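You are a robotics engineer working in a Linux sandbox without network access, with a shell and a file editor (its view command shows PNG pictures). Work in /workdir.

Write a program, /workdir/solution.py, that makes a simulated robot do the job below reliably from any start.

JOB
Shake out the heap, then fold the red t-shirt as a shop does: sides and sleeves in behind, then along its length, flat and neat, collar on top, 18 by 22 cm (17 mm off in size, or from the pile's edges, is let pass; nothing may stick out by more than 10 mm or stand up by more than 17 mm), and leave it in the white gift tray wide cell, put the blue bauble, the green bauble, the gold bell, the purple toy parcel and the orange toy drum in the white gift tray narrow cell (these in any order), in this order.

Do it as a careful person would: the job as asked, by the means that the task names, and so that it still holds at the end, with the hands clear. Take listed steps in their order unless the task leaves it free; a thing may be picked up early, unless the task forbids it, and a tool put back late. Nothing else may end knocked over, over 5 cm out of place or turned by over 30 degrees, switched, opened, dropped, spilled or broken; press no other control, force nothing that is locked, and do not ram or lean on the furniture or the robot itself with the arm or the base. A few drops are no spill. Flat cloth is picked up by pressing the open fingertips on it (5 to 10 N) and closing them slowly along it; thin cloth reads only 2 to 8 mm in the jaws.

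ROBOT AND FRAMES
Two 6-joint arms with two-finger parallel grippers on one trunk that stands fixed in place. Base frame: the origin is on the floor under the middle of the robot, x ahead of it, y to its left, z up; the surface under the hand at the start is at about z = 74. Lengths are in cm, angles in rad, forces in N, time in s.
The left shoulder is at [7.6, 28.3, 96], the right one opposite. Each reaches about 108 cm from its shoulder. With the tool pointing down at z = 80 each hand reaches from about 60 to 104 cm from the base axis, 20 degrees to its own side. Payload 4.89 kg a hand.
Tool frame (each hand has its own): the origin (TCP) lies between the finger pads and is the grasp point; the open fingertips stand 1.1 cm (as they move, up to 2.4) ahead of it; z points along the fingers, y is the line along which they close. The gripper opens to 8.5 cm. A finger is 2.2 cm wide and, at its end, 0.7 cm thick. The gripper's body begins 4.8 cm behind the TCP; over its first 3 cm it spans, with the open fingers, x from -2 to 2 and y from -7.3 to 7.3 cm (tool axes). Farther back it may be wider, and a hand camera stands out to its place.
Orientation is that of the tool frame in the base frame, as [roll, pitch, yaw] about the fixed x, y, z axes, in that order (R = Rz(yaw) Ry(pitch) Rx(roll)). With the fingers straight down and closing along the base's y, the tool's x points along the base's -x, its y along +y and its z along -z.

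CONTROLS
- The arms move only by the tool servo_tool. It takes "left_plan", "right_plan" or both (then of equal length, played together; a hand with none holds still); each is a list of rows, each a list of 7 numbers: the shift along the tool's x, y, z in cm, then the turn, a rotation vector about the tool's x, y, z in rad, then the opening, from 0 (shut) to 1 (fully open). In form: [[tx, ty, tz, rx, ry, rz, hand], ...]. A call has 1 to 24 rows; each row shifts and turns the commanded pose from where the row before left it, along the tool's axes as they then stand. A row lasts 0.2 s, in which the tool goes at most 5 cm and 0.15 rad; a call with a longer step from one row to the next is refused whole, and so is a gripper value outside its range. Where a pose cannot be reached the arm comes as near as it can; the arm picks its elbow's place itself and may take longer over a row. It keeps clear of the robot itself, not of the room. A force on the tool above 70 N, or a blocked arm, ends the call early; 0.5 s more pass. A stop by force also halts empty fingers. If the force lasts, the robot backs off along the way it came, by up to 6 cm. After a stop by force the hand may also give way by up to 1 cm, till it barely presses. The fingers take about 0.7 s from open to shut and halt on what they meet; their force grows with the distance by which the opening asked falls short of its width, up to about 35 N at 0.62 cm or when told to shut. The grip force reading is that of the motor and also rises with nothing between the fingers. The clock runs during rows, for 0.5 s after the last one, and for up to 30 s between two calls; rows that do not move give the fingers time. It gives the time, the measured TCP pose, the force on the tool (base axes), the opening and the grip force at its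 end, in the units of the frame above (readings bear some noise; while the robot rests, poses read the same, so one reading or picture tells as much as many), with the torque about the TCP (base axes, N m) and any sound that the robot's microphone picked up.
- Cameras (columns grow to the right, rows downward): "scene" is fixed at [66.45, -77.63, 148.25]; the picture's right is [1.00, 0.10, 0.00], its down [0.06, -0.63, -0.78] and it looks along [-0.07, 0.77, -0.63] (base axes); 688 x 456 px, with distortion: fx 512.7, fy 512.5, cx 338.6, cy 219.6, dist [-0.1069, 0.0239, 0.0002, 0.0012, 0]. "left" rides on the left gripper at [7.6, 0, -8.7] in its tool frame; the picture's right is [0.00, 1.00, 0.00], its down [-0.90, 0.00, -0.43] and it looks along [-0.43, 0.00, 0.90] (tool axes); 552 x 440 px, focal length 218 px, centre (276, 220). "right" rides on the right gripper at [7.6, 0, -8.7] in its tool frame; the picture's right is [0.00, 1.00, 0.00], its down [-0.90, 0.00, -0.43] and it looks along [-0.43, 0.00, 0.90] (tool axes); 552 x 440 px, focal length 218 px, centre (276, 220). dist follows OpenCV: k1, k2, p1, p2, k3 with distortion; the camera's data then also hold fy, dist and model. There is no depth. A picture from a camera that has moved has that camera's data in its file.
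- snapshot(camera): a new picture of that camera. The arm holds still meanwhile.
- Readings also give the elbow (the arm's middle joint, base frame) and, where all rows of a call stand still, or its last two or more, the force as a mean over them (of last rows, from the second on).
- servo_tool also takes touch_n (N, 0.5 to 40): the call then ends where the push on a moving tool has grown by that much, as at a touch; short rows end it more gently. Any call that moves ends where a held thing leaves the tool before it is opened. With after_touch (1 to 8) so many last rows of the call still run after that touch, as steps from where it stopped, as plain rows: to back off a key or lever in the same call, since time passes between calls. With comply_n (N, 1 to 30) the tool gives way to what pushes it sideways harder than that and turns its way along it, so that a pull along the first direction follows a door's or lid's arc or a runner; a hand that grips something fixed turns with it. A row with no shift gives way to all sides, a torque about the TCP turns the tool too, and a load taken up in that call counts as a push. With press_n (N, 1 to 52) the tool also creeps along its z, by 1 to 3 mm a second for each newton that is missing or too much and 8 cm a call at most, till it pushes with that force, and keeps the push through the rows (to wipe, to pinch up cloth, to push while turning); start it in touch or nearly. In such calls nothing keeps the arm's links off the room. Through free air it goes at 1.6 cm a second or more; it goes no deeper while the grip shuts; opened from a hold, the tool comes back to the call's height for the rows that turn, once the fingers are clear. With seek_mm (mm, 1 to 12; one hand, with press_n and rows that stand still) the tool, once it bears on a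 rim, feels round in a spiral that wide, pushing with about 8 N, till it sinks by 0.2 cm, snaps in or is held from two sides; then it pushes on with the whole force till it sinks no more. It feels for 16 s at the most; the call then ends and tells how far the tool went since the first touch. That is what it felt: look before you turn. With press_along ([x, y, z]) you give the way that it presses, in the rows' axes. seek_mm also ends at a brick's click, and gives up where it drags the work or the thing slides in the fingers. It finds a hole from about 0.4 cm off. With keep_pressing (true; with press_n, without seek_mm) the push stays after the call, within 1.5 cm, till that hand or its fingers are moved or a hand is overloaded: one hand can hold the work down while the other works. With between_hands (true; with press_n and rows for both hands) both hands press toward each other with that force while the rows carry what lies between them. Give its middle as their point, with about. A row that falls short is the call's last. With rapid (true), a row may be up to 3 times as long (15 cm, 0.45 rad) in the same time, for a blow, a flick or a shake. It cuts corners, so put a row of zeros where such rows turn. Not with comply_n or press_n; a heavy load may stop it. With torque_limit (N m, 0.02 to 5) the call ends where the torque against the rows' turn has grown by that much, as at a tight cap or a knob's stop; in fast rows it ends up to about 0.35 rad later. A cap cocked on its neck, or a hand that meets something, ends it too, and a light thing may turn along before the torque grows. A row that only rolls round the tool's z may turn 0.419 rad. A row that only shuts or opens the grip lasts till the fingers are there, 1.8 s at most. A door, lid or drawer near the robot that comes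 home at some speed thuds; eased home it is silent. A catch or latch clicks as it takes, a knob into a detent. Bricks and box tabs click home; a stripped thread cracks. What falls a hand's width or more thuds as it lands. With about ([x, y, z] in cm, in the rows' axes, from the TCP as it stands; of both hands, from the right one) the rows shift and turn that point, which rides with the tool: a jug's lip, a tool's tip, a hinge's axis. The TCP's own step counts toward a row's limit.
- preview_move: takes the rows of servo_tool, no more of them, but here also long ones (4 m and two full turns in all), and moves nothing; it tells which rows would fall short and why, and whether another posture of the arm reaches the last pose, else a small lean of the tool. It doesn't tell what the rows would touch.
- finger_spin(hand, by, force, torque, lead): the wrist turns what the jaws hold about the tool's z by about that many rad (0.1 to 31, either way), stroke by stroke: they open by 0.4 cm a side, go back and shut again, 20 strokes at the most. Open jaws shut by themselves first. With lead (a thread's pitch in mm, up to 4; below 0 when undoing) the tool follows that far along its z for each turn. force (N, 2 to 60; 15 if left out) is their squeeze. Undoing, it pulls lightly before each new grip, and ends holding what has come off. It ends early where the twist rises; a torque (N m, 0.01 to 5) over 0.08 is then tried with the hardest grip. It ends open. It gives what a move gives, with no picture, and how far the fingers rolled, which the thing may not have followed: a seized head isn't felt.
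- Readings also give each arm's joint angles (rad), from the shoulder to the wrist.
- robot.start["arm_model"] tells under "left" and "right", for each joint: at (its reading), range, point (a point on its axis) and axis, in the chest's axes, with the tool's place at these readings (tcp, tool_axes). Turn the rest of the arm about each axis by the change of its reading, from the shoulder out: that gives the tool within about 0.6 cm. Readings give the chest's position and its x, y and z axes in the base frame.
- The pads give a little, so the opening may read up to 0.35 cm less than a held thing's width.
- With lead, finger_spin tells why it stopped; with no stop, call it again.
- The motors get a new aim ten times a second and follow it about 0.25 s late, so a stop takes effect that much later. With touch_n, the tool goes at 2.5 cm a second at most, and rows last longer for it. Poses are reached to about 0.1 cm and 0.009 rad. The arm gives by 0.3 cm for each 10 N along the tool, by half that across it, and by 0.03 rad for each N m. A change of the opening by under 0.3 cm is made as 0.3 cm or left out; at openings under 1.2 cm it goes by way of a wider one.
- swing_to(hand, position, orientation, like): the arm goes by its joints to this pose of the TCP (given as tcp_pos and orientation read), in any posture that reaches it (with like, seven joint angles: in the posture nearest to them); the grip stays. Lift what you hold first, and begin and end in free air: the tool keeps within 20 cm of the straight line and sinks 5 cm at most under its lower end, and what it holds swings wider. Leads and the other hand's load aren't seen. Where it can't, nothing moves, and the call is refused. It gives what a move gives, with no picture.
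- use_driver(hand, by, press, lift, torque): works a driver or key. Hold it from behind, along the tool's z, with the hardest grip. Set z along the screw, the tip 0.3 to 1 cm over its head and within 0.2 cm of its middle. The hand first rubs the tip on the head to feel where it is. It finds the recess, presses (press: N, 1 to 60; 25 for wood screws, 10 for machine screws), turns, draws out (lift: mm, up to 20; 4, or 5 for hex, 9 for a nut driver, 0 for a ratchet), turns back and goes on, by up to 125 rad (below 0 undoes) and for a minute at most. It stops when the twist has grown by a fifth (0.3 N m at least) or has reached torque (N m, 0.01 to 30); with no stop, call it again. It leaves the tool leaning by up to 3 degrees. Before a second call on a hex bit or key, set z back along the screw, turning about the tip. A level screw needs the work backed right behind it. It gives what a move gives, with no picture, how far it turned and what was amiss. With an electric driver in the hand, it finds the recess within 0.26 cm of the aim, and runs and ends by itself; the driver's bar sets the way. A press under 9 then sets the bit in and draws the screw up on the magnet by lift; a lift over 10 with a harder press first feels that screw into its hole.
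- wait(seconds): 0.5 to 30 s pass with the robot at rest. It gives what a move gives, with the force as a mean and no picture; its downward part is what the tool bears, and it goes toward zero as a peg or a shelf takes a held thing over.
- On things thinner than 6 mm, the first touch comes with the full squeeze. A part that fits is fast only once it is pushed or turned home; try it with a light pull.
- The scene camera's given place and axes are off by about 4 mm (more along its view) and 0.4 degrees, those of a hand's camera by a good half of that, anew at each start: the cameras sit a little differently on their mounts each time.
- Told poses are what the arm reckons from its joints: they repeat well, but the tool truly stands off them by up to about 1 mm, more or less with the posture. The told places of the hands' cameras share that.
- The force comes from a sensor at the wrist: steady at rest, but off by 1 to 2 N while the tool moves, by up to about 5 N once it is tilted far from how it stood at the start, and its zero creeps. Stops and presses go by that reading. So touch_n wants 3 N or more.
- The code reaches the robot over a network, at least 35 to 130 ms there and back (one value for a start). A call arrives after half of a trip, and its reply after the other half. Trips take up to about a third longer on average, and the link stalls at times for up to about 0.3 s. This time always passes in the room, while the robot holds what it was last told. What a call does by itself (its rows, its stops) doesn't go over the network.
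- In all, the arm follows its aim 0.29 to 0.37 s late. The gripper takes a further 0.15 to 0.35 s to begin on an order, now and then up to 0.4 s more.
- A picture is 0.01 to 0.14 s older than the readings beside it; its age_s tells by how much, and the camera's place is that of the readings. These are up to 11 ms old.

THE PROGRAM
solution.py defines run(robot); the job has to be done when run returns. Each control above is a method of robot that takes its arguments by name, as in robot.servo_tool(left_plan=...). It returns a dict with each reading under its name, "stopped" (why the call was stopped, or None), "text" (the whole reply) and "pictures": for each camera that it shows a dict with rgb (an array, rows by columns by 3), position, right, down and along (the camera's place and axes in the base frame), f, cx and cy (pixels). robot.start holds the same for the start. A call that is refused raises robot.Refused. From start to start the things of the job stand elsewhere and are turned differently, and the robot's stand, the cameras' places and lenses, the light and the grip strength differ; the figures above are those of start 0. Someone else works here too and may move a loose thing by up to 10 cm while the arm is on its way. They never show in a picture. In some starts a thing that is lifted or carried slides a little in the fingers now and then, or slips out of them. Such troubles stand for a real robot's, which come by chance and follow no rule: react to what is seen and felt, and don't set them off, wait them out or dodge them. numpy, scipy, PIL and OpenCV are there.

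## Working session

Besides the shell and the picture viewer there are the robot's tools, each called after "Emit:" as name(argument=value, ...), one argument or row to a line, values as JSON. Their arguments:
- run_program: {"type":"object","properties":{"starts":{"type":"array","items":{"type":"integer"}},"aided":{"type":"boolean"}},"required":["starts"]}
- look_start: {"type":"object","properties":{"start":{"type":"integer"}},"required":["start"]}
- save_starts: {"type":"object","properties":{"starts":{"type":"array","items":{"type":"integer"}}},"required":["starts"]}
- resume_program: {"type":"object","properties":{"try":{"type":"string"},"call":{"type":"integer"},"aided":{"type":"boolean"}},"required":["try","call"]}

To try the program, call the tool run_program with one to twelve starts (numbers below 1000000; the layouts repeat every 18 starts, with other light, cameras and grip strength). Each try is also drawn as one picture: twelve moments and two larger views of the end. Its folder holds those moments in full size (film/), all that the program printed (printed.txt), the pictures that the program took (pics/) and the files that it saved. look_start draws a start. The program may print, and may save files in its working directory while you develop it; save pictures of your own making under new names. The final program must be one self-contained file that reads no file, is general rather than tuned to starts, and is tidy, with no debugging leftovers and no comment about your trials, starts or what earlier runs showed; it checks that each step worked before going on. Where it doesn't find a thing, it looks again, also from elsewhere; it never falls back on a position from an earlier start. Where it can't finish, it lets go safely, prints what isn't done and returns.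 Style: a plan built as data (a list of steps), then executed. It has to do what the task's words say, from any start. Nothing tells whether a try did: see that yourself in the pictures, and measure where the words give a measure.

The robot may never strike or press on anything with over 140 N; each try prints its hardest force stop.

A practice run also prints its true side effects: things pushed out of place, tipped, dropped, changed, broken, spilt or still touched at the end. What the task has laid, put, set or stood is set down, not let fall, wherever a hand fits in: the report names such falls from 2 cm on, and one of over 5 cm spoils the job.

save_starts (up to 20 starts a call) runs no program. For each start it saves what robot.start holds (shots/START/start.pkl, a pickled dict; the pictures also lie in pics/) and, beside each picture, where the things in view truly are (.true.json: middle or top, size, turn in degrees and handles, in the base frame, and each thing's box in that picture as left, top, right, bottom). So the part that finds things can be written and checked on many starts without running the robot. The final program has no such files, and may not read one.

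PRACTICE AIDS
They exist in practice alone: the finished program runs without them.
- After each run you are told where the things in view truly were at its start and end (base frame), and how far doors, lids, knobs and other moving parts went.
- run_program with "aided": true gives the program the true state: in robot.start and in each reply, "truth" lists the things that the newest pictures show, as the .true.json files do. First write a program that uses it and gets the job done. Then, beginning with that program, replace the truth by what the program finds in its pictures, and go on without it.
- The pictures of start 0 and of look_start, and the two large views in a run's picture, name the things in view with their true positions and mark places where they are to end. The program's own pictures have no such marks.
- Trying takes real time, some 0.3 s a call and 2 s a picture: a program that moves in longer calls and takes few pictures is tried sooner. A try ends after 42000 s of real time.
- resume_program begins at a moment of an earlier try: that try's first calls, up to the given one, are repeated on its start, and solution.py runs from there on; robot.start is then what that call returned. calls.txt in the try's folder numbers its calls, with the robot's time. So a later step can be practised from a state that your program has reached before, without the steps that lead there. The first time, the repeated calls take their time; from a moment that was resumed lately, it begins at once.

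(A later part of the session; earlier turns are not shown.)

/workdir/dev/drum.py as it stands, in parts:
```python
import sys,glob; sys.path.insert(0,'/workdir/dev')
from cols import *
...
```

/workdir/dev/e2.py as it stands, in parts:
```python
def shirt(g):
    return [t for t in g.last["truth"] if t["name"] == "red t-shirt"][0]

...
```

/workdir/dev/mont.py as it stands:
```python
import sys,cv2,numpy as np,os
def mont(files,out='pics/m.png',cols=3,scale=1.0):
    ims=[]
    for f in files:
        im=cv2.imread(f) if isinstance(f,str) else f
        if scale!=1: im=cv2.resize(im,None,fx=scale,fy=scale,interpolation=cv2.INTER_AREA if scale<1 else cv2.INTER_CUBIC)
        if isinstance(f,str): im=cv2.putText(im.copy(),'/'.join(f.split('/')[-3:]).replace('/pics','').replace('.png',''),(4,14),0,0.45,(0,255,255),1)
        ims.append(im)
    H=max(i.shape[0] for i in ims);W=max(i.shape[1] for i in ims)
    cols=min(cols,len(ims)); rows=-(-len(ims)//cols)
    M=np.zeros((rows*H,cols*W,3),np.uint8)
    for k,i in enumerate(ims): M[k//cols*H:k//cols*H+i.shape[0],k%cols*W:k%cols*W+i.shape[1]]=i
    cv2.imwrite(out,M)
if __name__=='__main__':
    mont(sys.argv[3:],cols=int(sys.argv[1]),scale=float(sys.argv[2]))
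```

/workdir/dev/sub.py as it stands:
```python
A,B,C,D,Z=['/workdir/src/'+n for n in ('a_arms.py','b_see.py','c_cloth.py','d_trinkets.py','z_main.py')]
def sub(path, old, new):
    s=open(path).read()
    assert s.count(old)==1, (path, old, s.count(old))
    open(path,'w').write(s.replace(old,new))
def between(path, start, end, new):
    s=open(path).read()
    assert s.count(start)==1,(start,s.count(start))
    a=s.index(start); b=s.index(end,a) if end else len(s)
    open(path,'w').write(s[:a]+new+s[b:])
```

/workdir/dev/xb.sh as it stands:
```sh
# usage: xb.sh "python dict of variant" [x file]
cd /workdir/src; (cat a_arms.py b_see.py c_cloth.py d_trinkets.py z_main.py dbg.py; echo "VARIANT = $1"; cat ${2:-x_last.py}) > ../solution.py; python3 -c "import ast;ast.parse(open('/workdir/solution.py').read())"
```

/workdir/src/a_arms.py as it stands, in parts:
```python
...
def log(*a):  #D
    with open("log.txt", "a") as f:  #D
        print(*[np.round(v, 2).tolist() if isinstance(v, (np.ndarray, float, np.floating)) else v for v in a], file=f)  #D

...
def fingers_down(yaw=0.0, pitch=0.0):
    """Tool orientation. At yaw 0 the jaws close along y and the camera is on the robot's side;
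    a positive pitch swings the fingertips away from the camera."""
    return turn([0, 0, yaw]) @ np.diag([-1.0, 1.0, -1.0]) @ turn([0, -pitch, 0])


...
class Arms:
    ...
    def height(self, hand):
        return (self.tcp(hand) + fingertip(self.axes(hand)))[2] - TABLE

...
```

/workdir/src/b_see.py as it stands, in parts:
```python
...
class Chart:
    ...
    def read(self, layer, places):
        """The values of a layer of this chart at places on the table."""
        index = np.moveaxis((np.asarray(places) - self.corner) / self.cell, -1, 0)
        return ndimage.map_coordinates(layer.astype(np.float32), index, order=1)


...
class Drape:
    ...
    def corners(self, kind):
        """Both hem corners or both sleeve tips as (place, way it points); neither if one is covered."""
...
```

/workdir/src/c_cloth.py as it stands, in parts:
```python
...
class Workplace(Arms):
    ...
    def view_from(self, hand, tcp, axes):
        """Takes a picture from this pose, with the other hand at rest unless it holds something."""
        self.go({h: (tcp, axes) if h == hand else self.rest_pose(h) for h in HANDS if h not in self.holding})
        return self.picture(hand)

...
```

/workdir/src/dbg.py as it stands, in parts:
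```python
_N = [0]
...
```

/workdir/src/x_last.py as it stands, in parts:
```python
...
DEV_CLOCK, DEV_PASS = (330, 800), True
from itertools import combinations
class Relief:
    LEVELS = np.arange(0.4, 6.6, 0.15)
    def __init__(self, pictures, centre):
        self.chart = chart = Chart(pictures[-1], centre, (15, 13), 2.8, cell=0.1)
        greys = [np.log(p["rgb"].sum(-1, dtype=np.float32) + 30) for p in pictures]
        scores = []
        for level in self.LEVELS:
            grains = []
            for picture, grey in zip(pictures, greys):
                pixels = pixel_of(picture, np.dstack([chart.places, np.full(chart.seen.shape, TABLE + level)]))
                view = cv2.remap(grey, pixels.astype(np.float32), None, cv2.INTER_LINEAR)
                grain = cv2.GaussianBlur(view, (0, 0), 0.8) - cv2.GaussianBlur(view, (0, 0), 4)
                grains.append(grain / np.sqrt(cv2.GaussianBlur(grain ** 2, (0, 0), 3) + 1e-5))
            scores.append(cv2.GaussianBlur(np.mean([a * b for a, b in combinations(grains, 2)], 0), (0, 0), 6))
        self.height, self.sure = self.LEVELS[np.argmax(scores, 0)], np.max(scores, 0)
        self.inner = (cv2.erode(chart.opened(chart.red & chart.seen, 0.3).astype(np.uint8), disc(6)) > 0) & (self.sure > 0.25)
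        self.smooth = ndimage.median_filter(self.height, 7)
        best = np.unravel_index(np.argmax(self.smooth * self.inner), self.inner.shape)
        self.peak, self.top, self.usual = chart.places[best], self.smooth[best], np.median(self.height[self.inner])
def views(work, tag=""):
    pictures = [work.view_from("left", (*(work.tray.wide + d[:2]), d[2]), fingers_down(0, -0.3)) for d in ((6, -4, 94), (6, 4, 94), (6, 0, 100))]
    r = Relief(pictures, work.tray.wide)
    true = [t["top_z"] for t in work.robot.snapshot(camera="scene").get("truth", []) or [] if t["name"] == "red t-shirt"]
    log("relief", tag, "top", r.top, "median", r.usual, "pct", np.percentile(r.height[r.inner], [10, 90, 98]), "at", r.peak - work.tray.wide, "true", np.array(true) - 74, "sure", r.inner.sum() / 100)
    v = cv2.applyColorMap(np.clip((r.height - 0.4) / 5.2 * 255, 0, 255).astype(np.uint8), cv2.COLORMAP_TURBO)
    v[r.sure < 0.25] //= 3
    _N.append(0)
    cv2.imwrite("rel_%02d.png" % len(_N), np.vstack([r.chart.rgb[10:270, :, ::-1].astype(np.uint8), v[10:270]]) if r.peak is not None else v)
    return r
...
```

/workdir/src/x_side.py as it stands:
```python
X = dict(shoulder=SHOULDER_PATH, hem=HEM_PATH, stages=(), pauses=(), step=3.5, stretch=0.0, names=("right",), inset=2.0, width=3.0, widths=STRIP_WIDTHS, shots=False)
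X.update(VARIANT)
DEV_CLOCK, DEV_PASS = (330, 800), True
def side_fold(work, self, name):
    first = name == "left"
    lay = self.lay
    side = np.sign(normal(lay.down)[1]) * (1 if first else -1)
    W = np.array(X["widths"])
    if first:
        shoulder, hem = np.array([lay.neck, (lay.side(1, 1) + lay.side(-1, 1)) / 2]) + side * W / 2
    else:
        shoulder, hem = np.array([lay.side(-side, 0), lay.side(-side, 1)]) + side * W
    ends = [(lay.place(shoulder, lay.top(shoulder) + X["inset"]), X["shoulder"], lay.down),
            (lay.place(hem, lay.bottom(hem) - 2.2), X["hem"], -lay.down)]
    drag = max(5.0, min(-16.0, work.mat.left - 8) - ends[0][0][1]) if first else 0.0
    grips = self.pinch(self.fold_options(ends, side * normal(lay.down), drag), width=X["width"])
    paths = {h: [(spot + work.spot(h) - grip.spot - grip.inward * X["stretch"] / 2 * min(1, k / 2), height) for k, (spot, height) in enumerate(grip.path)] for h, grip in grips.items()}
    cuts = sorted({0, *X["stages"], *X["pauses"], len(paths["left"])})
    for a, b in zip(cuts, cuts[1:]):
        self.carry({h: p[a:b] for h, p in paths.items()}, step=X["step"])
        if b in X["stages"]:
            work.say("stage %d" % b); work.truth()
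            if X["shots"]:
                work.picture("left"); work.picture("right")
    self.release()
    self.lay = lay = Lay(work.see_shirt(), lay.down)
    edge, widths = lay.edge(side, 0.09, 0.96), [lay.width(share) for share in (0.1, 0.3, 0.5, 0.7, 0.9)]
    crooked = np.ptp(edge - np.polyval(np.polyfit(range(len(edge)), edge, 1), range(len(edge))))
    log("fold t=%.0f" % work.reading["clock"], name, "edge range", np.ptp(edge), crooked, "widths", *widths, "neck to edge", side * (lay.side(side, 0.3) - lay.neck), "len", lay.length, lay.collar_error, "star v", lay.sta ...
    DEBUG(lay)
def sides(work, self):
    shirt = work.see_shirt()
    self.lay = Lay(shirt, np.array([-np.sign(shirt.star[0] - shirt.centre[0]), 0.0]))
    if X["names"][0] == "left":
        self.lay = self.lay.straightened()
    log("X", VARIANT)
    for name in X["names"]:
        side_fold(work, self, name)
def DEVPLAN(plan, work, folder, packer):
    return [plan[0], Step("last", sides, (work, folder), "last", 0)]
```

```bash
cd /workdir; grep -v "^mat" runs/033_start14/log.txt | cut -c1-170; ls runs/033_start14/pics | grep png | tr '\n' ' '
```

```text
     TRUE [[34.1, -22.3, 74.1], [35.3, -37.8, 74.2], [66.4, -47.4, 74.9], [68.1, -24.6, 74.1]] neck [76.3, -24.7, 74.2] top 76.5 open 0.72 corners [[34.9, -38.7, 74.5], [
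X {'stages': (2, 3, 4, 5, 6, 7, 8, 9, 10), 'shots': True}
   pinch t=139/848 l[36.7, -32.3, 77.0] F[-1, 0, 7] o=0.28 g=4 r[73.7, -32.7, 76.6] F[0, -1, 6] o=0.35 g=34
   stage 2 t=141/884 l[36.7, -29.6, 80.0] F[-1, 0, 1] o=0.21 g=34 r[73.7, -30.5, 81.0] F[0, 0, 1] o=0.32 g=34
     TRUE [[34.0, -22.6, 74.1], [36.3, -36.5, 74.4], [68.6, -43.0, 75.0], [68.1, -24.6, 74.1]] neck [76.2, -25.3, 74.2] top 79.7 open 0.62 corners [[36.3, -36.5, 74.4], [
   stage 3 t=143/939 l[36.8, -25.2, 84.1] F[-1, -1, 1] o=0.21 g=34 r[73.8, -26.2, 86.9] F[-1, 1, 2] o=0.32 g=34
     TRUE [[34.4, -22.8, 74.2], [36.8, -30.0, 75.9], [69.6, -33.8, 74.8], [68.1, -24.6, 74.1]] neck [76.4, -23.4, 77.4] top 85.8 open 0.41 corners [[36.6, -29.8, 77.0], [
   stage 4 t=145/970 l[36.8, -20.0, 88.5] F[-1, -1, 2] o=0.21 g=34 r[73.7, -19.6, 93.5] F[-1, 1, 1] o=0.32 g=34
     TRUE [[35.6, -23.0, 74.3], [37.4, -23.8, 79.8], [70.4, -22.9, 77.2], [68.1, -24.6, 74.1]] neck [76.4, -17.5, 83.9] top 92.4 open 0.26 corners [[35.6, -23.0, 74.3], [
   stage 5 t=146/998 l[36.8, -18.0, 89.0] F[0, -1, 2] o=0.21 g=33 r[73.8, -17.5, 93.5] F[-1, 1, 2] o=0.32 g=34
     TRUE [[35.7, -22.9, 74.3], [37.3, -21.1, 80.2], [70.3, -18.3, 76.1], [68.1, -24.6, 74.1]] neck [76.5, -15.7, 83.8] top 92.3 open 0.26 corners [[35.7, -22.9, 74.3], [
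   stage 6 t=148/1037 l[36.8, -18.0, 87.0] F[0, -1, 2] o=0.21 g=34 r[73.7, -17.6, 90.1] F[-1, 1, 2] o=0.32 g=34
     TRUE [[35.7, -22.9, 74.3], [37.5, -20.5, 78.4], [70.2, -18.1, 75.3], [68.1, -24.6, 74.1]] neck [76.1, -16.8, 80.5] top 88.9 open 0.28 corners [[35.7, -22.9, 74.3], [
   stage 7 t=150/1069 l[36.8, -20.0, 84.5] F[-1, 0, 3] o=0.21 g=34 r[73.7, -21.1, 87.5] F[-1, 1, 2] o=0.32 g=33
     TRUE [[35.7, -22.9, 74.3], [37.7, -22.0, 76.7], [70.1, -18.1, 75.2], [68.1, -24.6, 74.1]] neck [75.6, -18.8, 78.2] top 86.3 open 0.28 corners [[35.7, -22.9, 74.3], [
   stage 8 t=152/1099 l[36.9, -21.4, 82.6] F[-1, 0, 2] o=0.21 g=34 r[73.7, -24.1, 85.0] F[-1, 1, 2] o=0.32 g=34
     TRUE [[35.7, -22.9, 74.3], [38.2, -22.6, 75.1], [70.0, -18.1, 75.2], [68.1, -24.6, 74.1]] neck [75.2, -19.4, 77.5] top 83.9 open 0.29 corners [[35.2, -23.0, 79.9], [
   stage 9 t=153/1129 l[36.8, -26.0, 81.5] F[-1, 0, 1] o=0.21 g=34 r[73.7, -28.0, 81.5] F[0, 1, 1] o=0.32 g=34
     TRUE [[35.7, -22.9, 74.3], [38.0, -23.0, 74.9], [70.0, -18.2, 75.3], [68.1, -24.6, 74.1]] neck [75.8, -20.6, 76.7] top 80.3 open 0.36 corners [[35.3, -27.5, 78.5], [
   stage 10 t=155/1159 l[36.8, -29.1, 79.3] F[0, 0, 2] o=0.21 g=34 r[73.8, -30.6, 79.4] F[0, 0, 1] o=0.32 g=34
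     TRUE [[35.4, -23.0, 74.2], [36.9, -24.7, 74.6], [69.9, -18.6, 75.5], [68.1, -24.7, 74.1]] neck [75.8, -23.0, 74.4] top 78.3 open 0.42 corners [[35.2, -30.5, 76.4], [
     TRUE [[35.1, -23.1, 74.2], [36.0, -26.4, 74.2], [69.8, -20.7, 75.5], [67.8, -26.2, 74.1]] neck [76.0, -25.0, 74.3] top 78.0 open 0.45 corners [[35.0, -33.2, 74.2], [
fold t=162 right edge range 1.6 1.48 widths 16.2 15.4 14.7 15.5 16.3 neck to edge 7.8 len 42.04 0.46 star v 10.45
END t=164 []
074_right.png 076_right.png 077_scene.png 085_scene.png 086_left.png 087_right.png 089_scene.png 090_left.png 091_right.png 093_scene.png 094_left.png 095_right.png 097_scene.png 098_left.png 099_right.png 101_scene.png 102_left.png 103_right.png 105_scene.png 106_left.png 107_right.png 109_scene.png 110_left.png 111_right.png 113_scene.png 114_left.png 115_right.png 117_scene.png 118_left.png 119_right.png 123_right.png 124_scene.png 
```

```bash
cd /workdir; python3 - <<'EOF'
import sys; sys.path.insert(0,'dev')
from mont import mont
import cv2,glob
fs=sorted(glob.glob('runs/033_start14/pics/*_scene.png'))[1:]
im=cv2.imread(fs[0]); print(im.shape)
mont([cv2.imread(f)[160:400,130:450] for f in fs[:9]],cols=3,scale=1.9)
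EOF
```

```text
(456, 688, 3)
```

View /workdir/pics/m.png

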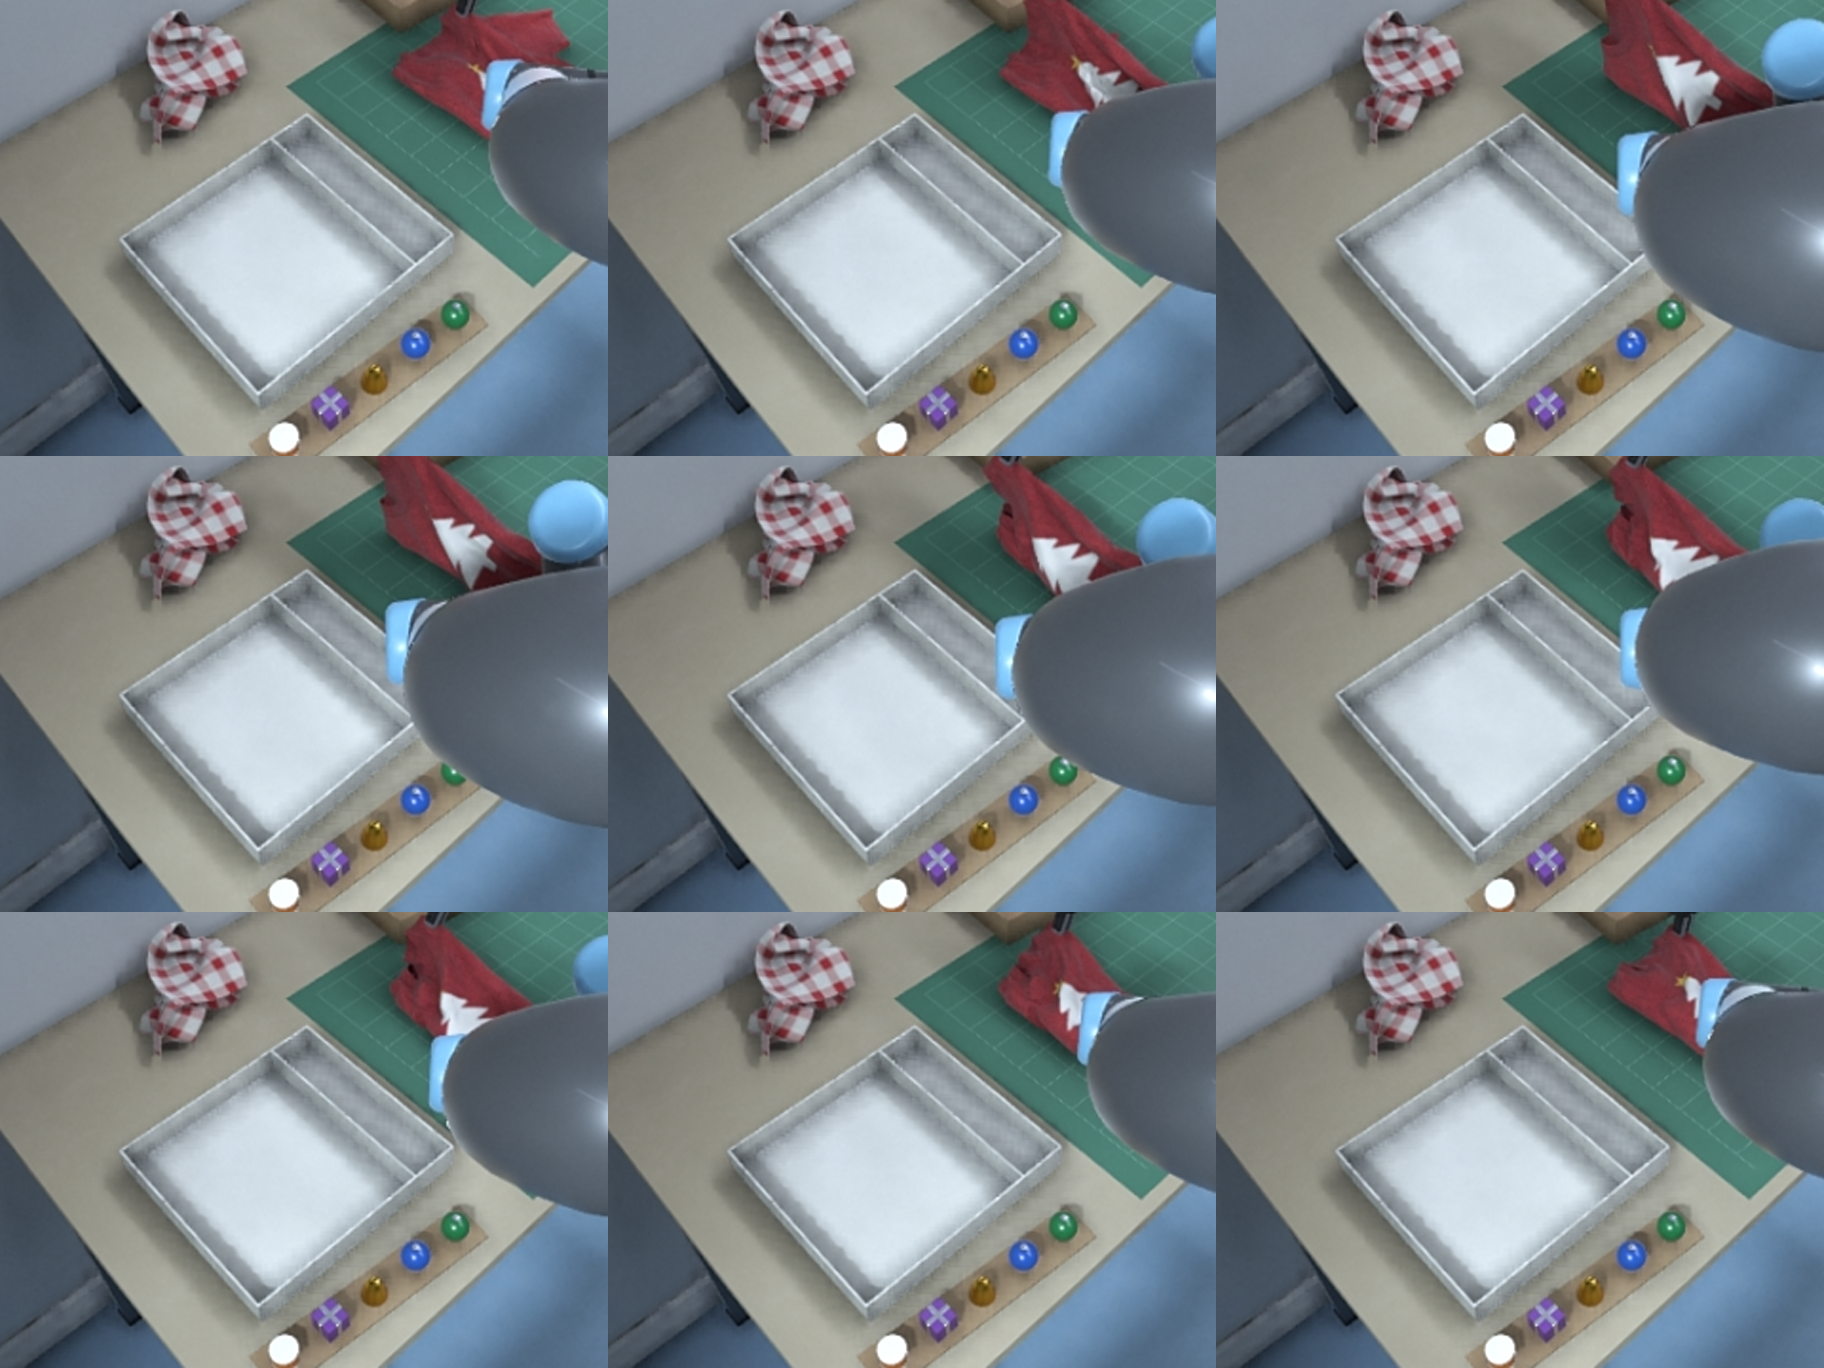

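```bash
cd /workdir; python3 dev/mont.py 3 1.15 runs/033_start14/pics/{076_right,098_left,099_right,106_left,110_left,114_left,118_left,119_right,123_right}.png
```

```text
(no output)
```

View /workdir/pics/m.png

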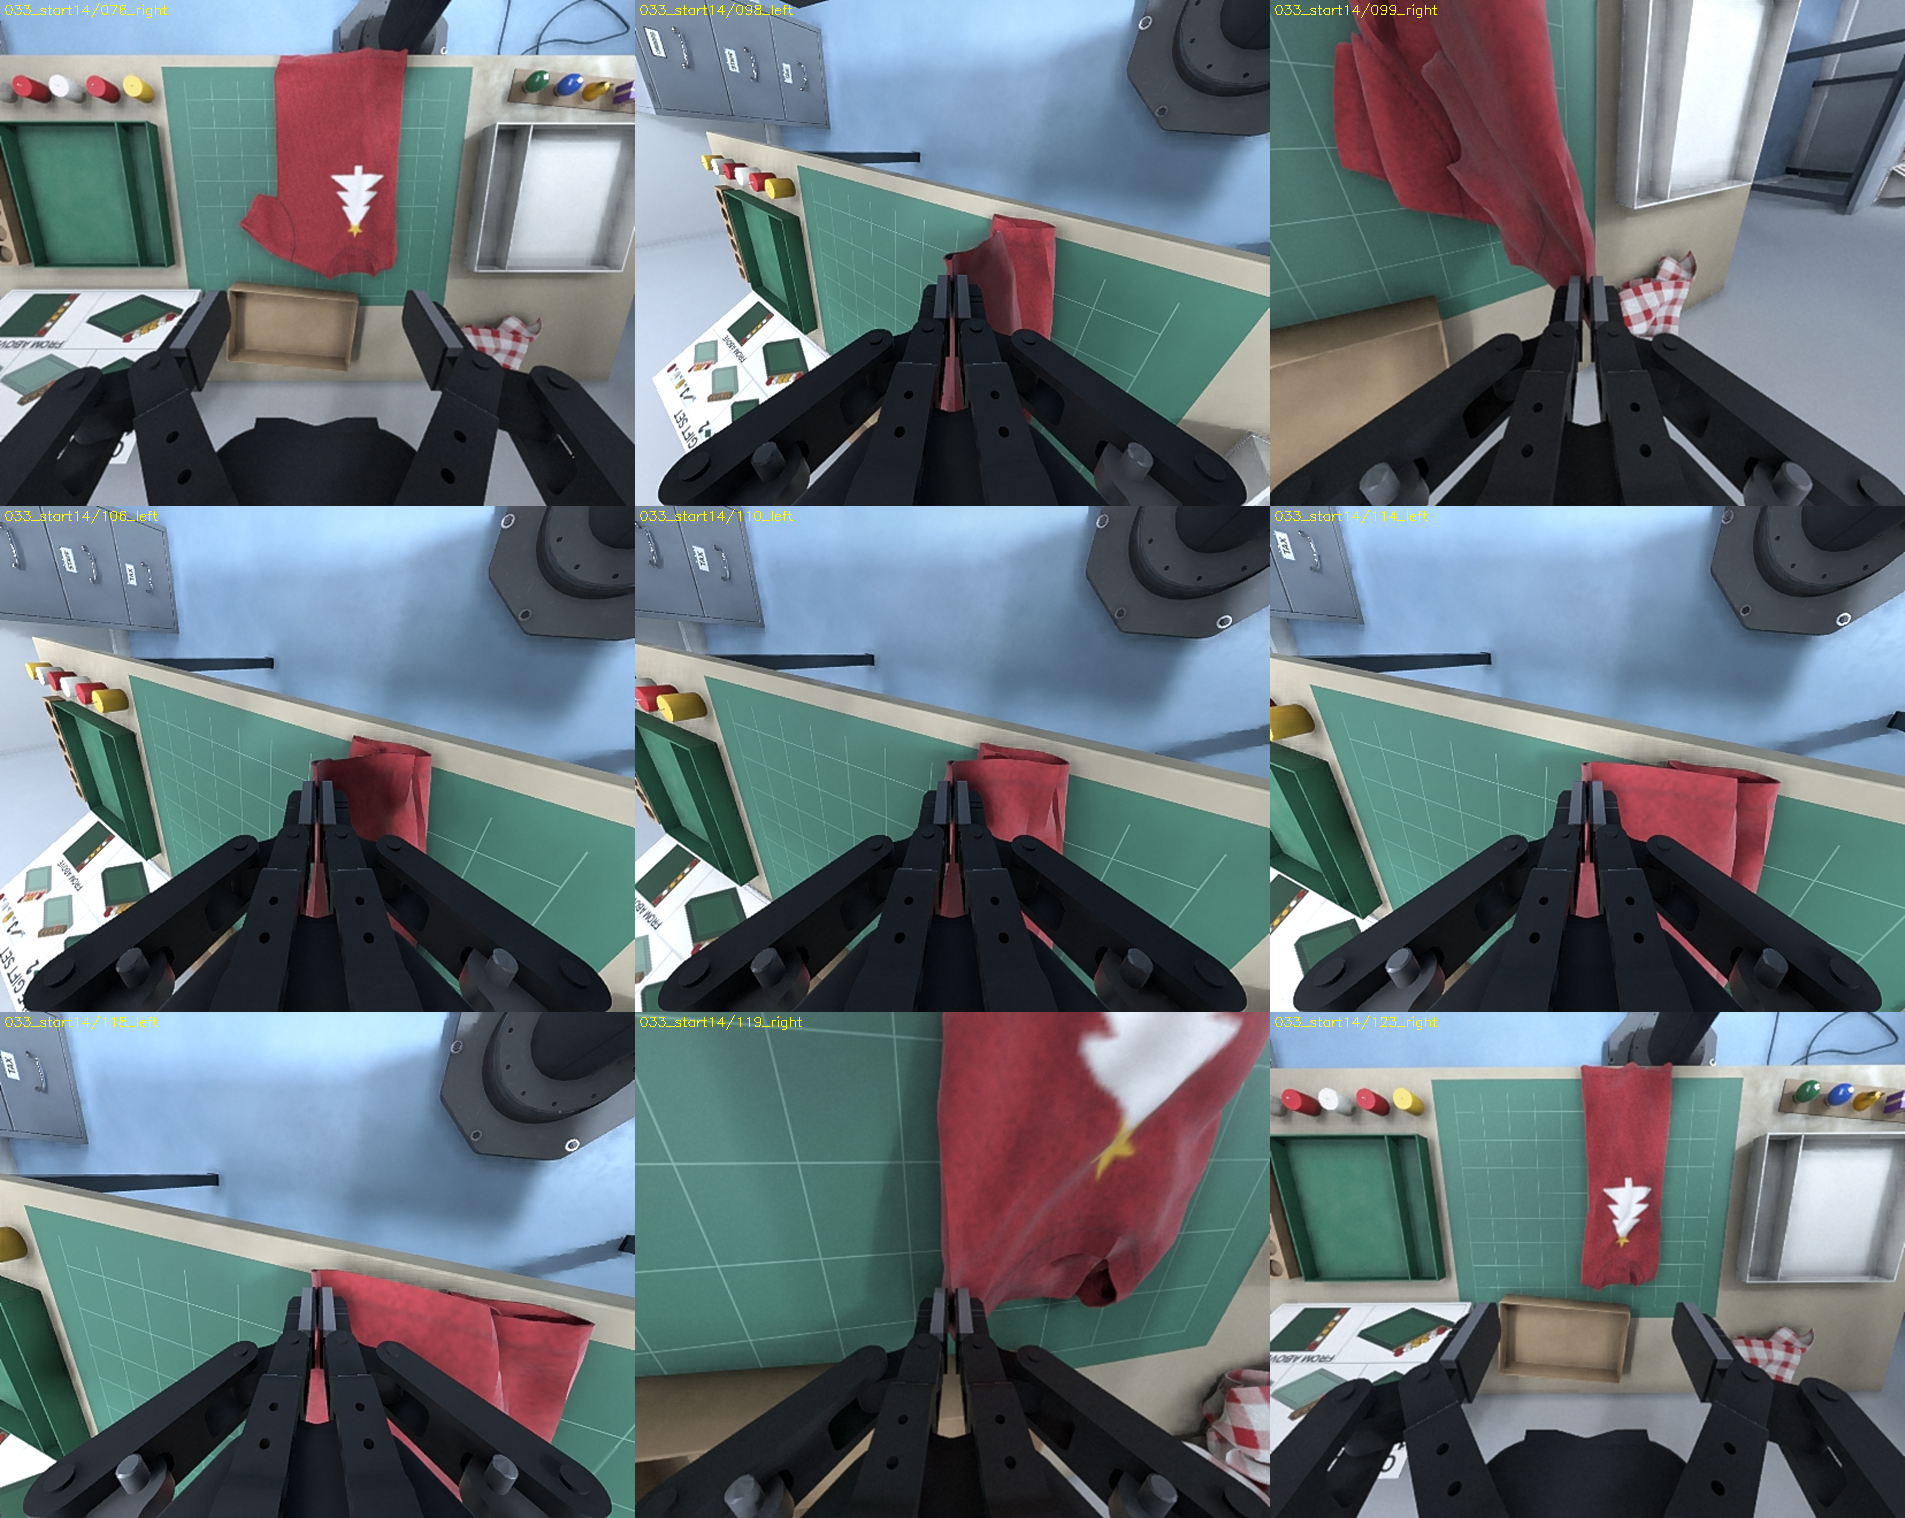

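```bash
cd /workdir; python3 - <<'EOF'
import sys; sys.path.insert(0,'dev')
from sub import *
P='/workdir/src/x_side.py'
sub(P,'* min(1, k / 2), height)','* min(1, k / 2, X["relax"] * (len(grip.path) - 1 - k) + X["keep"]), height)')
sub(P,'shots=False)','shots=False, relax=0.34, keep=0.0)\nS1=[(3,5),(8,11),(14.5,17.3),(16.3,17.3),(16,15.7),(13,13.7),(9.5,11),(5.5,7),(2.5,3.6)]\nH1=[(2,4),(6,8),(10,11),(11.3,11.5),(11,10.3),(9.5,8.7),(7.8,6.9),(4.7,4.7),(2.2,2.8)]\nX.update(shoulder=S1, hem=H1)')
EOF
cat > dev/sl.sh <<'EOF'
cd /workdir; for r in "$@"; do for d in runs/${r}_*; do echo "== $d"; grep -h "^X\|^fold\|^pile\|^relief\|TROUBLE" $d/log.txt | cut -c1-200; grep TRUE $d/log.txt | tail -1 | sed 's/corners.*//' ; done; done
EOF
bash dev/xb.sh "dict(stretch=1.5)" x_side.py
```

```text
(no output)
```

Emit:
resume_program(
  try="027_start14",
  call=53,
  aided=true,
)

```text
start 14: the program ran to its end; ended at 153 s after 15 calls; force stops 0; side effects: none; picture: runs/034_start14/film.png
truly, at the start (base frame, cm): white gift tray wide cell top [61.0, 18.6, 74.4], turned -90.0 degrees; red t-shirt middle [55.0, -24.2, 77.6], its own corners (two of the hem, then the upper outer ends) [[48.8, -24.6, 74.1], [54.0, -24.1, 74.1], [58.7, -33.8, 74.1], [50.5, -17.3, 74.1]], the middle of its top edge [61.6, -25.7, 75.0], 18% lying open; blue bauble middle [40.3, 13.4, 76.5], turned -95.0 degrees; white gift tray narrow cell top [61.0, 3.6, 74.4], turned -90.0 degrees; green bauble middle [39.8, 7.5, 76.5], turned -95.0 degrees; gold bell middle [40.8, 19.4, 75.9], turned -95.0 degrees; purple toy parcel middle [41.3, 25.4, 75.8], turned -89.0 degrees; orange toy drum middle [41.9, 31.4, 75.7], turned -95.0 degrees; trimmings card middle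 [40.8, 19.4, 74.4], turned -95.0 degrees; white gift tray middle [61.0, 15.5, 76.0], turned -90.0 degrees
truly, at the end (base frame, cm): red t-shirt middle [57.5, -24.0, 75.2], its own corners (two of the hem, then the upper outer ends) [[35.0, -23.2, 74.2], [36.2, -26.2, 74.9], [69.6, -22.0, 76.3], [68.1, -25.0, 74.1]], the middle of its top edge [76.4, -24.7, 74.2], 46% lying open; blue bauble middle [40.3, 13.4, 76.5], turned -95.0 degrees; white gift tray narrow cell top [61.0, 3.6, 74.4], turned -90.0 degrees; green bauble middle [39.8, 7.5, 76.5], turned -95.0 degrees; gold bell middle [40.8, 19.4, 75.9], turned -95.0 degrees; purple toy parcel middle [41.3, 25.4, 75.8], turned -89.0 degrees; orange toy drum middle [41.9, 31.4, 75.7], turned -95.0 degrees; white gift tray middle [61.0, 15.5, 76.0], turned -90.0 degrees; shirt carton middle [88.2, -37.7, 76.5], turned -96.0 degrees; trimmings card middle [40.8, 19.4, 74.4], turned -95.0 degrees; checked tea towel middle [94.7, 7.1, 76.9], its own corners [[86.0, 17.5, 76.1], [93.7, 16.5, 74.1], [100.7, -3.5, 74.2], [88.9, 12.1, 80.3]], 16% lying open
The plan has run to its end.
```

```bash
cd /workdir; bash dev/xb.sh "dict(stretch=0.0)" x_side.py
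```

```text
(no output)
```

Emit:
resume_program(
  try="027_start14",
  call=53,
  aided=true,
)

```text
start 14: the program ran to its end; ended at 152 s after 15 calls; force stops 0; side effects: none; picture: runs/035_start14/film.png
truly, at the start (base frame, cm): white gift tray wide cell top [61.0, 18.6, 74.4], turned -90.0 degrees; red t-shirt middle [55.0, -24.2, 77.6], its own corners (two of the hem, then the upper outer ends) [[48.8, -24.6, 74.1], [54.0, -24.1, 74.1], [58.7, -33.8, 74.1], [50.5, -17.3, 74.1]], the middle of its top edge [61.6, -25.7, 75.0], 18% lying open; blue bauble middle [40.3, 13.4, 76.5], turned -95.0 degrees; white gift tray narrow cell top [61.0, 3.6, 74.4], turned -90.0 degrees; green bauble middle [39.8, 7.5, 76.5], turned -95.0 degrees; gold bell middle [40.8, 19.4, 75.9], turned -95.0 degrees; purple toy parcel middle [41.3, 25.4, 75.8], turned -89.0 degrees; orange toy drum middle [41.9, 31.4, 75.7], turned -95.0 degrees; trimmings card middle [40.8, 19.4, 74.4], turned -95.0 degrees; white gift tray middle [61.0, 15.5, 76.0], turned -90.0 degrees
truly, at the end (base frame, cm): red t-shirt middle [57.5, -24.1, 75.2], its own corners (two of the hem, then the upper outer ends) [[34.9, -22.9, 74.2], [37.0, -28.0, 74.2], [70.6, -23.2, 76.1], [68.0, -25.1, 74.1]], the middle of its top edge [76.1, -24.9, 74.2], 45% lying open; blue bauble middle [40.3, 13.4, 76.5], turned -95.0 degrees; white gift tray narrow cell top [61.0, 3.6, 74.4], turned -90.0 degrees; green bauble middle [39.8, 7.5, 76.5], turned -95.0 degrees; gold bell middle [40.8, 19.4, 75.9], turned -95.0 degrees; purple toy parcel middle [41.3, 25.4, 75.8], turned -89.0 degrees; orange toy drum middle [41.9, 31.4, 75.7], turned -95.0 degrees; white gift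 tray middle [61.0, 15.5, 76.0], turned -90.0 degrees; shirt carton middle [88.2, -37.7, 76.5], turned -96.0 degrees; trimmings card middle [40.8, 19.4, 74.4], turned -95.0 degrees; checked tea towel middle [94.7, 7.1, 76.9], its own corners [[86.0, 17.5, 76.1], [93.7, 16.5, 74.1], [100.7, -3.5, 74.2], [88.9, 12.1, 80.3]], 16% lying open
The plan has run to its end.
```

```bash
cd /workdir; bash dev/sl.sh 034 035
```

```text
== runs/034_start14
X {'stretch': 1.5}
fold t=150 right edge range 0.8 0.76 widths 17.3 16.2 15.3 15.5 15.7 neck to edge 8.33 len 42.85 0.24 star v 10.45
     TRUE [[35.0, -23.2, 74.2], [36.2, -26.2, 74.9], [69.6, -22.0, 76.3], [68.1, -25.0, 74.1]] neck [76.4, -24.7, 74.2] top 78.0 open 0.46 
== runs/035_start14
X {'stretch': 0.0}
fold t=150 right edge range 1.4 1.22 widths 16.9 15.6 14.7 15.7 16.3 neck to edge 7.76 len 42.18 0.4 star v 10.52
     TRUE [[34.9, -22.9, 74.2], [37.0, -28.0, 74.2], [70.6, -23.2, 76.1], [68.0, -25.1, 74.1]] neck [76.1, -24.9, 74.2] top 78.0 open 0.45 
```

```bash
cd /workdir; cat > dev/strips.py <<'EOF'
# strips.py scale files... : crops of the red region from right-hand pictures, enlarged
import sys; sys.path.insert(0,'/workdir/dev')
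from mont import mont
import cv2,numpy as np,glob
from scipy import ndimage
ims=[]
for r in sys.argv[3:]:
    f=r if r.endswith('.png') else sorted(glob.glob(f'/workdir/runs/{r}*/pics/*_right.png'))[-1]
    im=cv2.imread(f); b,g,rr=[im[...,k].astype(float) for k in range(3)]
    m=(rr>1.6*g)&(rr>1.4*b)&(rr>50); m[262:]=0
    L,n=ndimage.label(ndimage.binary_opening(m,iterations=2)); k=1+np.argmax(np.bincount(L.ravel())[1:])
    y,x=np.nonzero(L==k); c=im[max(0,y.min()-8):y.max()+8,max(0,x.min()-8):x.max()+8]
    c=cv2.resize(c,None,fx=float(sys.argv[2]),fy=float(sys.argv[2]),interpolation=cv2.INTER_CUBIC)
    c=np.clip(c*(200/np.percentile(c[...,2],70)),0,255).astype(np.uint8)
    cv2.putText(c,f.split('/')[-3].replace('start',''),(4,16),0,0.55,(0,255,255),1); ims.append(c)
mont(ims,'/workdir/pics/m.png',int(sys.argv[1]))
EOF
python3 dev/strips.py 4 3.6 runs/033_start14/pics/076_right.png 033 034 035
```

```text
(no output)
```

View /workdir/pics/m.png

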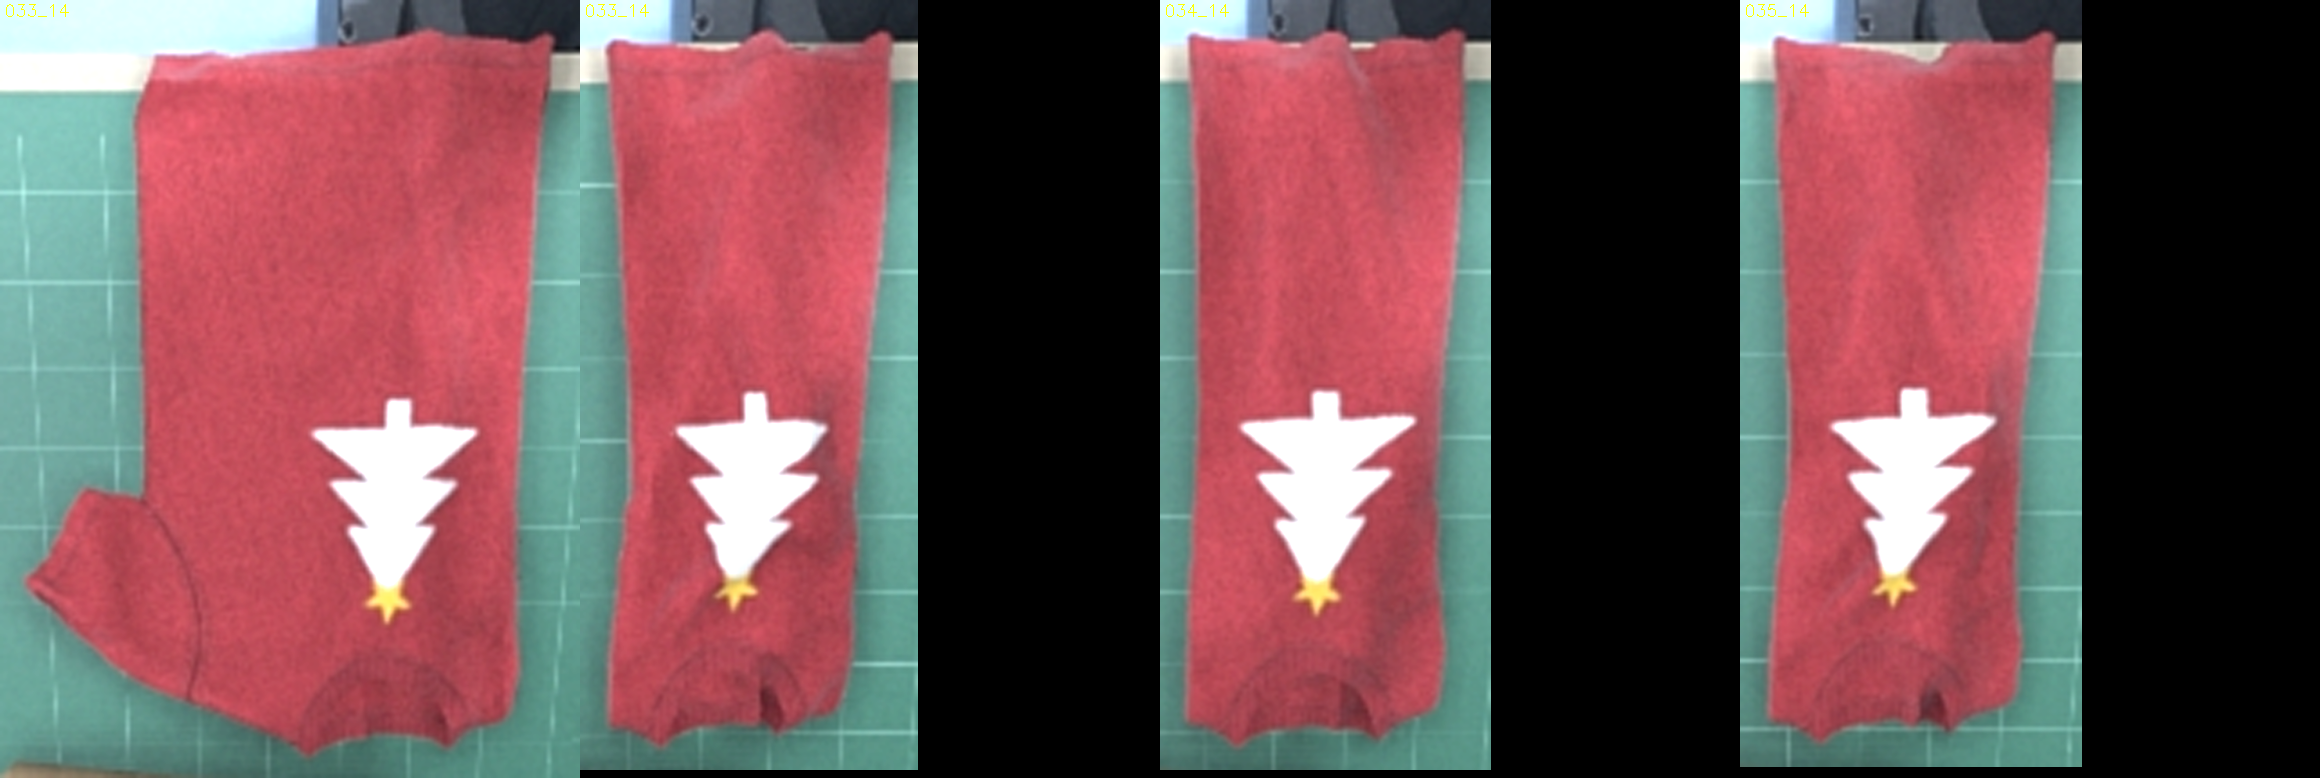

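```bash
cd /workdir; python3 - <<'EOF'
import sys; sys.path.insert(0,'dev')
from sub import *
L=open('/workdir/src/x_last.py').read()
rel=L[L.index('from itertools'):L.index('def views')].replace('def __init__(self, pictures, centre):','def __init__(self, pictures, centre, half=(15, 13), level=2.8):').replace('(15, 13), 2.8, cell','half, level, cell').replace('np.arange(0.4, 6.6','np.arange(-0.2, 6.6')
P='/workdir/src/x_side.py'
sub(P,'def side_fold(', rel+'''def strip_relief(work, centre):
    pictures = [work.view_from("right", (*(centre + d[:2]), d[2]), fingers_down(np.pi / 2, 0.0)) for d in ((-4, 6, 98), (4, 6, 98), (0, 9, 102))]
    r = Relief(pictures, centre, (24, 15), 1.5)
    log("relief top", r.top, "median", r.usual, "pct", np.percentile(r.height[r.inner], [10, 90, 98]), "at", r.peak)
    v = cv2.applyColorMap(np.clip(r.height / 4.5 * 255, 0, 255).astype(np.uint8), cv2.COLORMAP_TURBO)
    v[r.sure < 0.2] //= 3
    _N.append(0)
    cv2.imwrite("rel_%02d.png" % len(_N), np.vstack([r.chart.rgb[..., ::-1].astype(np.uint8), v]))
def side_fold(''')
sub(P,'''    for name in X["names"]:
        side_fold(work, self, name)
''','''    if X.get("before"):
        strip_relief(work, shirt.centre)
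    for name in X["names"]:
        side_fold(work, self, name)
    strip_relief(work, self.lay.shirt.centre)
''')
EOF
bash dev/xb.sh "dict(stretch=2.2,before=True,widths=(18.6,18.2),shoulder=[(3,5),(8,11),(15.5,18),(17.5,18),(17.3,15.5),(14,13.3),(10,10.3),(5.5,6.5),(2.5,3.4)],hem=[(2,4),(6,8),(10,11),(11.3,11.5),(11,10.3),(9.5,8.2),(7.8,6.2),(4.7,4.2),(2.2,2.6)])" x_side.py
```

```text
(no output)
```

Emit:
resume_program(
  try="027_start14",
  call=53,
  aided=true,
)

```text
start 14: the program ran to its end; ended at 169 s after 27 calls; force stops 0; side effects: none; picture: runs/036_start14/film.png
truly, at the start (base frame, cm): white gift tray wide cell top [61.0, 18.6, 74.4], turned -90.0 degrees; red t-shirt middle [55.0, -24.2, 77.6], its own corners (two of the hem, then the upper outer ends) [[48.8, -24.6, 74.1], [54.0, -24.1, 74.1], [58.7, -33.8, 74.1], [50.5, -17.3, 74.1]], the middle of its top edge [61.6, -25.7, 75.0], 18% lying open; blue bauble middle [40.3, 13.4, 76.5], turned -95.0 degrees; white gift tray narrow cell top [61.0, 3.6, 74.4], turned -90.0 degrees; green bauble middle [39.8, 7.5, 76.5], turned -95.0 degrees; gold bell middle [40.8, 19.4, 75.9], turned -95.0 degrees; purple toy parcel middle [41.3, 25.4, 75.8], turned -89.0 degrees; orange toy drum middle [41.9, 31.4, 75.7], turned -95.0 degrees; trimmings card middle [40.8, 19.4, 74.4], turned -95.0 degrees; white gift tray middle [61.0, 15.5, 76.0], turned -90.0 degrees
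truly, at the end (base frame, cm): white gift tray wide cell top [61.0, 18.6, 74.4], turned -90.0 degrees; red t-shirt middle [57.2, -25.5, 74.8], its own corners (two of the hem, then the upper outer ends) [[34.5, -22.9, 74.2], [35.3, -31.8, 74.3], [68.1, -23.3, 75.9], [68.1, -24.7, 74.1]], the middle of its top edge [76.4, -25.2, 74.2], 54% lying open; blue bauble middle [40.3, 13.4, 76.5], turned -95.0 degrees; white gift tray narrow cell top [61.0, 3.6, 74.4], turned -90.0 degrees; green bauble middle [39.8, 7.5, 76.5], turned -95.0 degrees; gold bell middle [40.8, 19.4, 75.9], turned -95.0 degrees; purple toy parcel middle [41.3, 25.4, 75.8], turned -89.0 degrees; orange toy drum middle [41.9, 31.4, 75.7], turned -95.0 degrees; white gift tray middle [61.0, 15.5, 76.0], turned -90.0 degrees; trimmings card middle [40.8, 19.4, 74.4], turned -95.0 degrees; checked tea towel middle [94.7, 7.1, 76.9], its own corners [[86.0, 17.5, 76.1], [93.7, 16.5, 74.1], [100.7, -3.5, 74.2], [88.9, 12.1, 80.3]], 16% lying open
The plan has run to its end.
```

```bash
cd /workdir; bash dev/sl.sh 036; python3 dev/mont.py 2 1.3 runs/036_start14/rel_*.png
```

```text
== runs/036_start14
X {'stretch': 2.2, 'before': True, 'widths': (18.6, 18.2), 'shoulder': [(3, 5), (8, 11), (15.5, 18), (17.5, 18), (17.3, 15.5), (14, 13.3), (10, 10.3), (5.5, 6.5), (2.5, 3.4)], 'hem': [(2, 4), (6, 8), 
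relief top 2.35 median 0.4 pct [0.1, 1.6, 1.9] at [66.01, -22.25]
fold t=159 right edge range 1.2 0.88 widths 19.1 18.4 18.1 18.5 19.1 neck to edge 10.12 len 42.86 0.17 star v 10.22
relief top 2.95 median 1.0 pct [0.25, 1.75, 2.35] at [70.71, -33.99]
     TRUE [[34.5, -22.9, 74.2], [35.3, -31.8, 74.3], [68.1, -23.3, 75.9], [68.1, -24.7, 74.1]] neck [76.4, -25.2, 74.2] top 77.0 open 0.54 
```

View /workdir/pics/m.png

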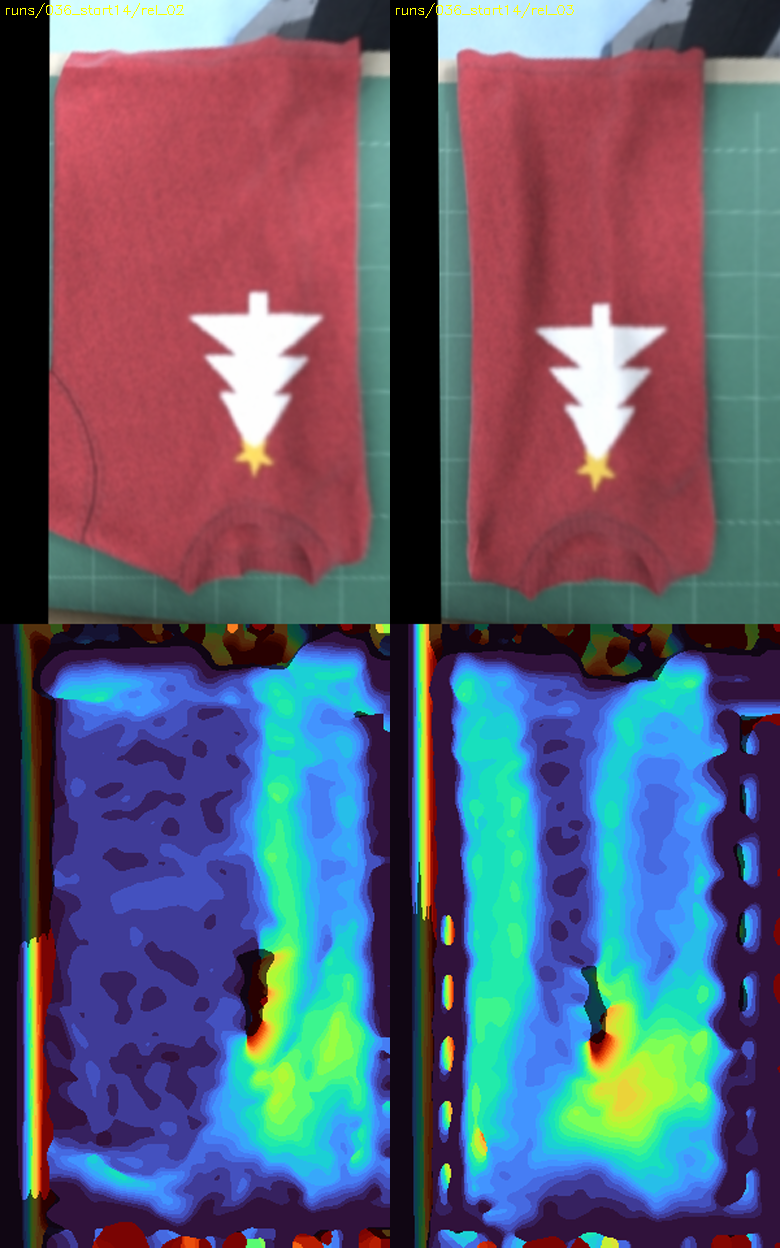

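```bash
cd /workdir; bash dev/xb.sh "dict(stretch=2.0,before=True,names=('left',),stages=(2,3,4,5,6,7,8,9,10,11),shots=True,widths=(17.6,17.2))" x_side.py
```

```text
(no output)
```

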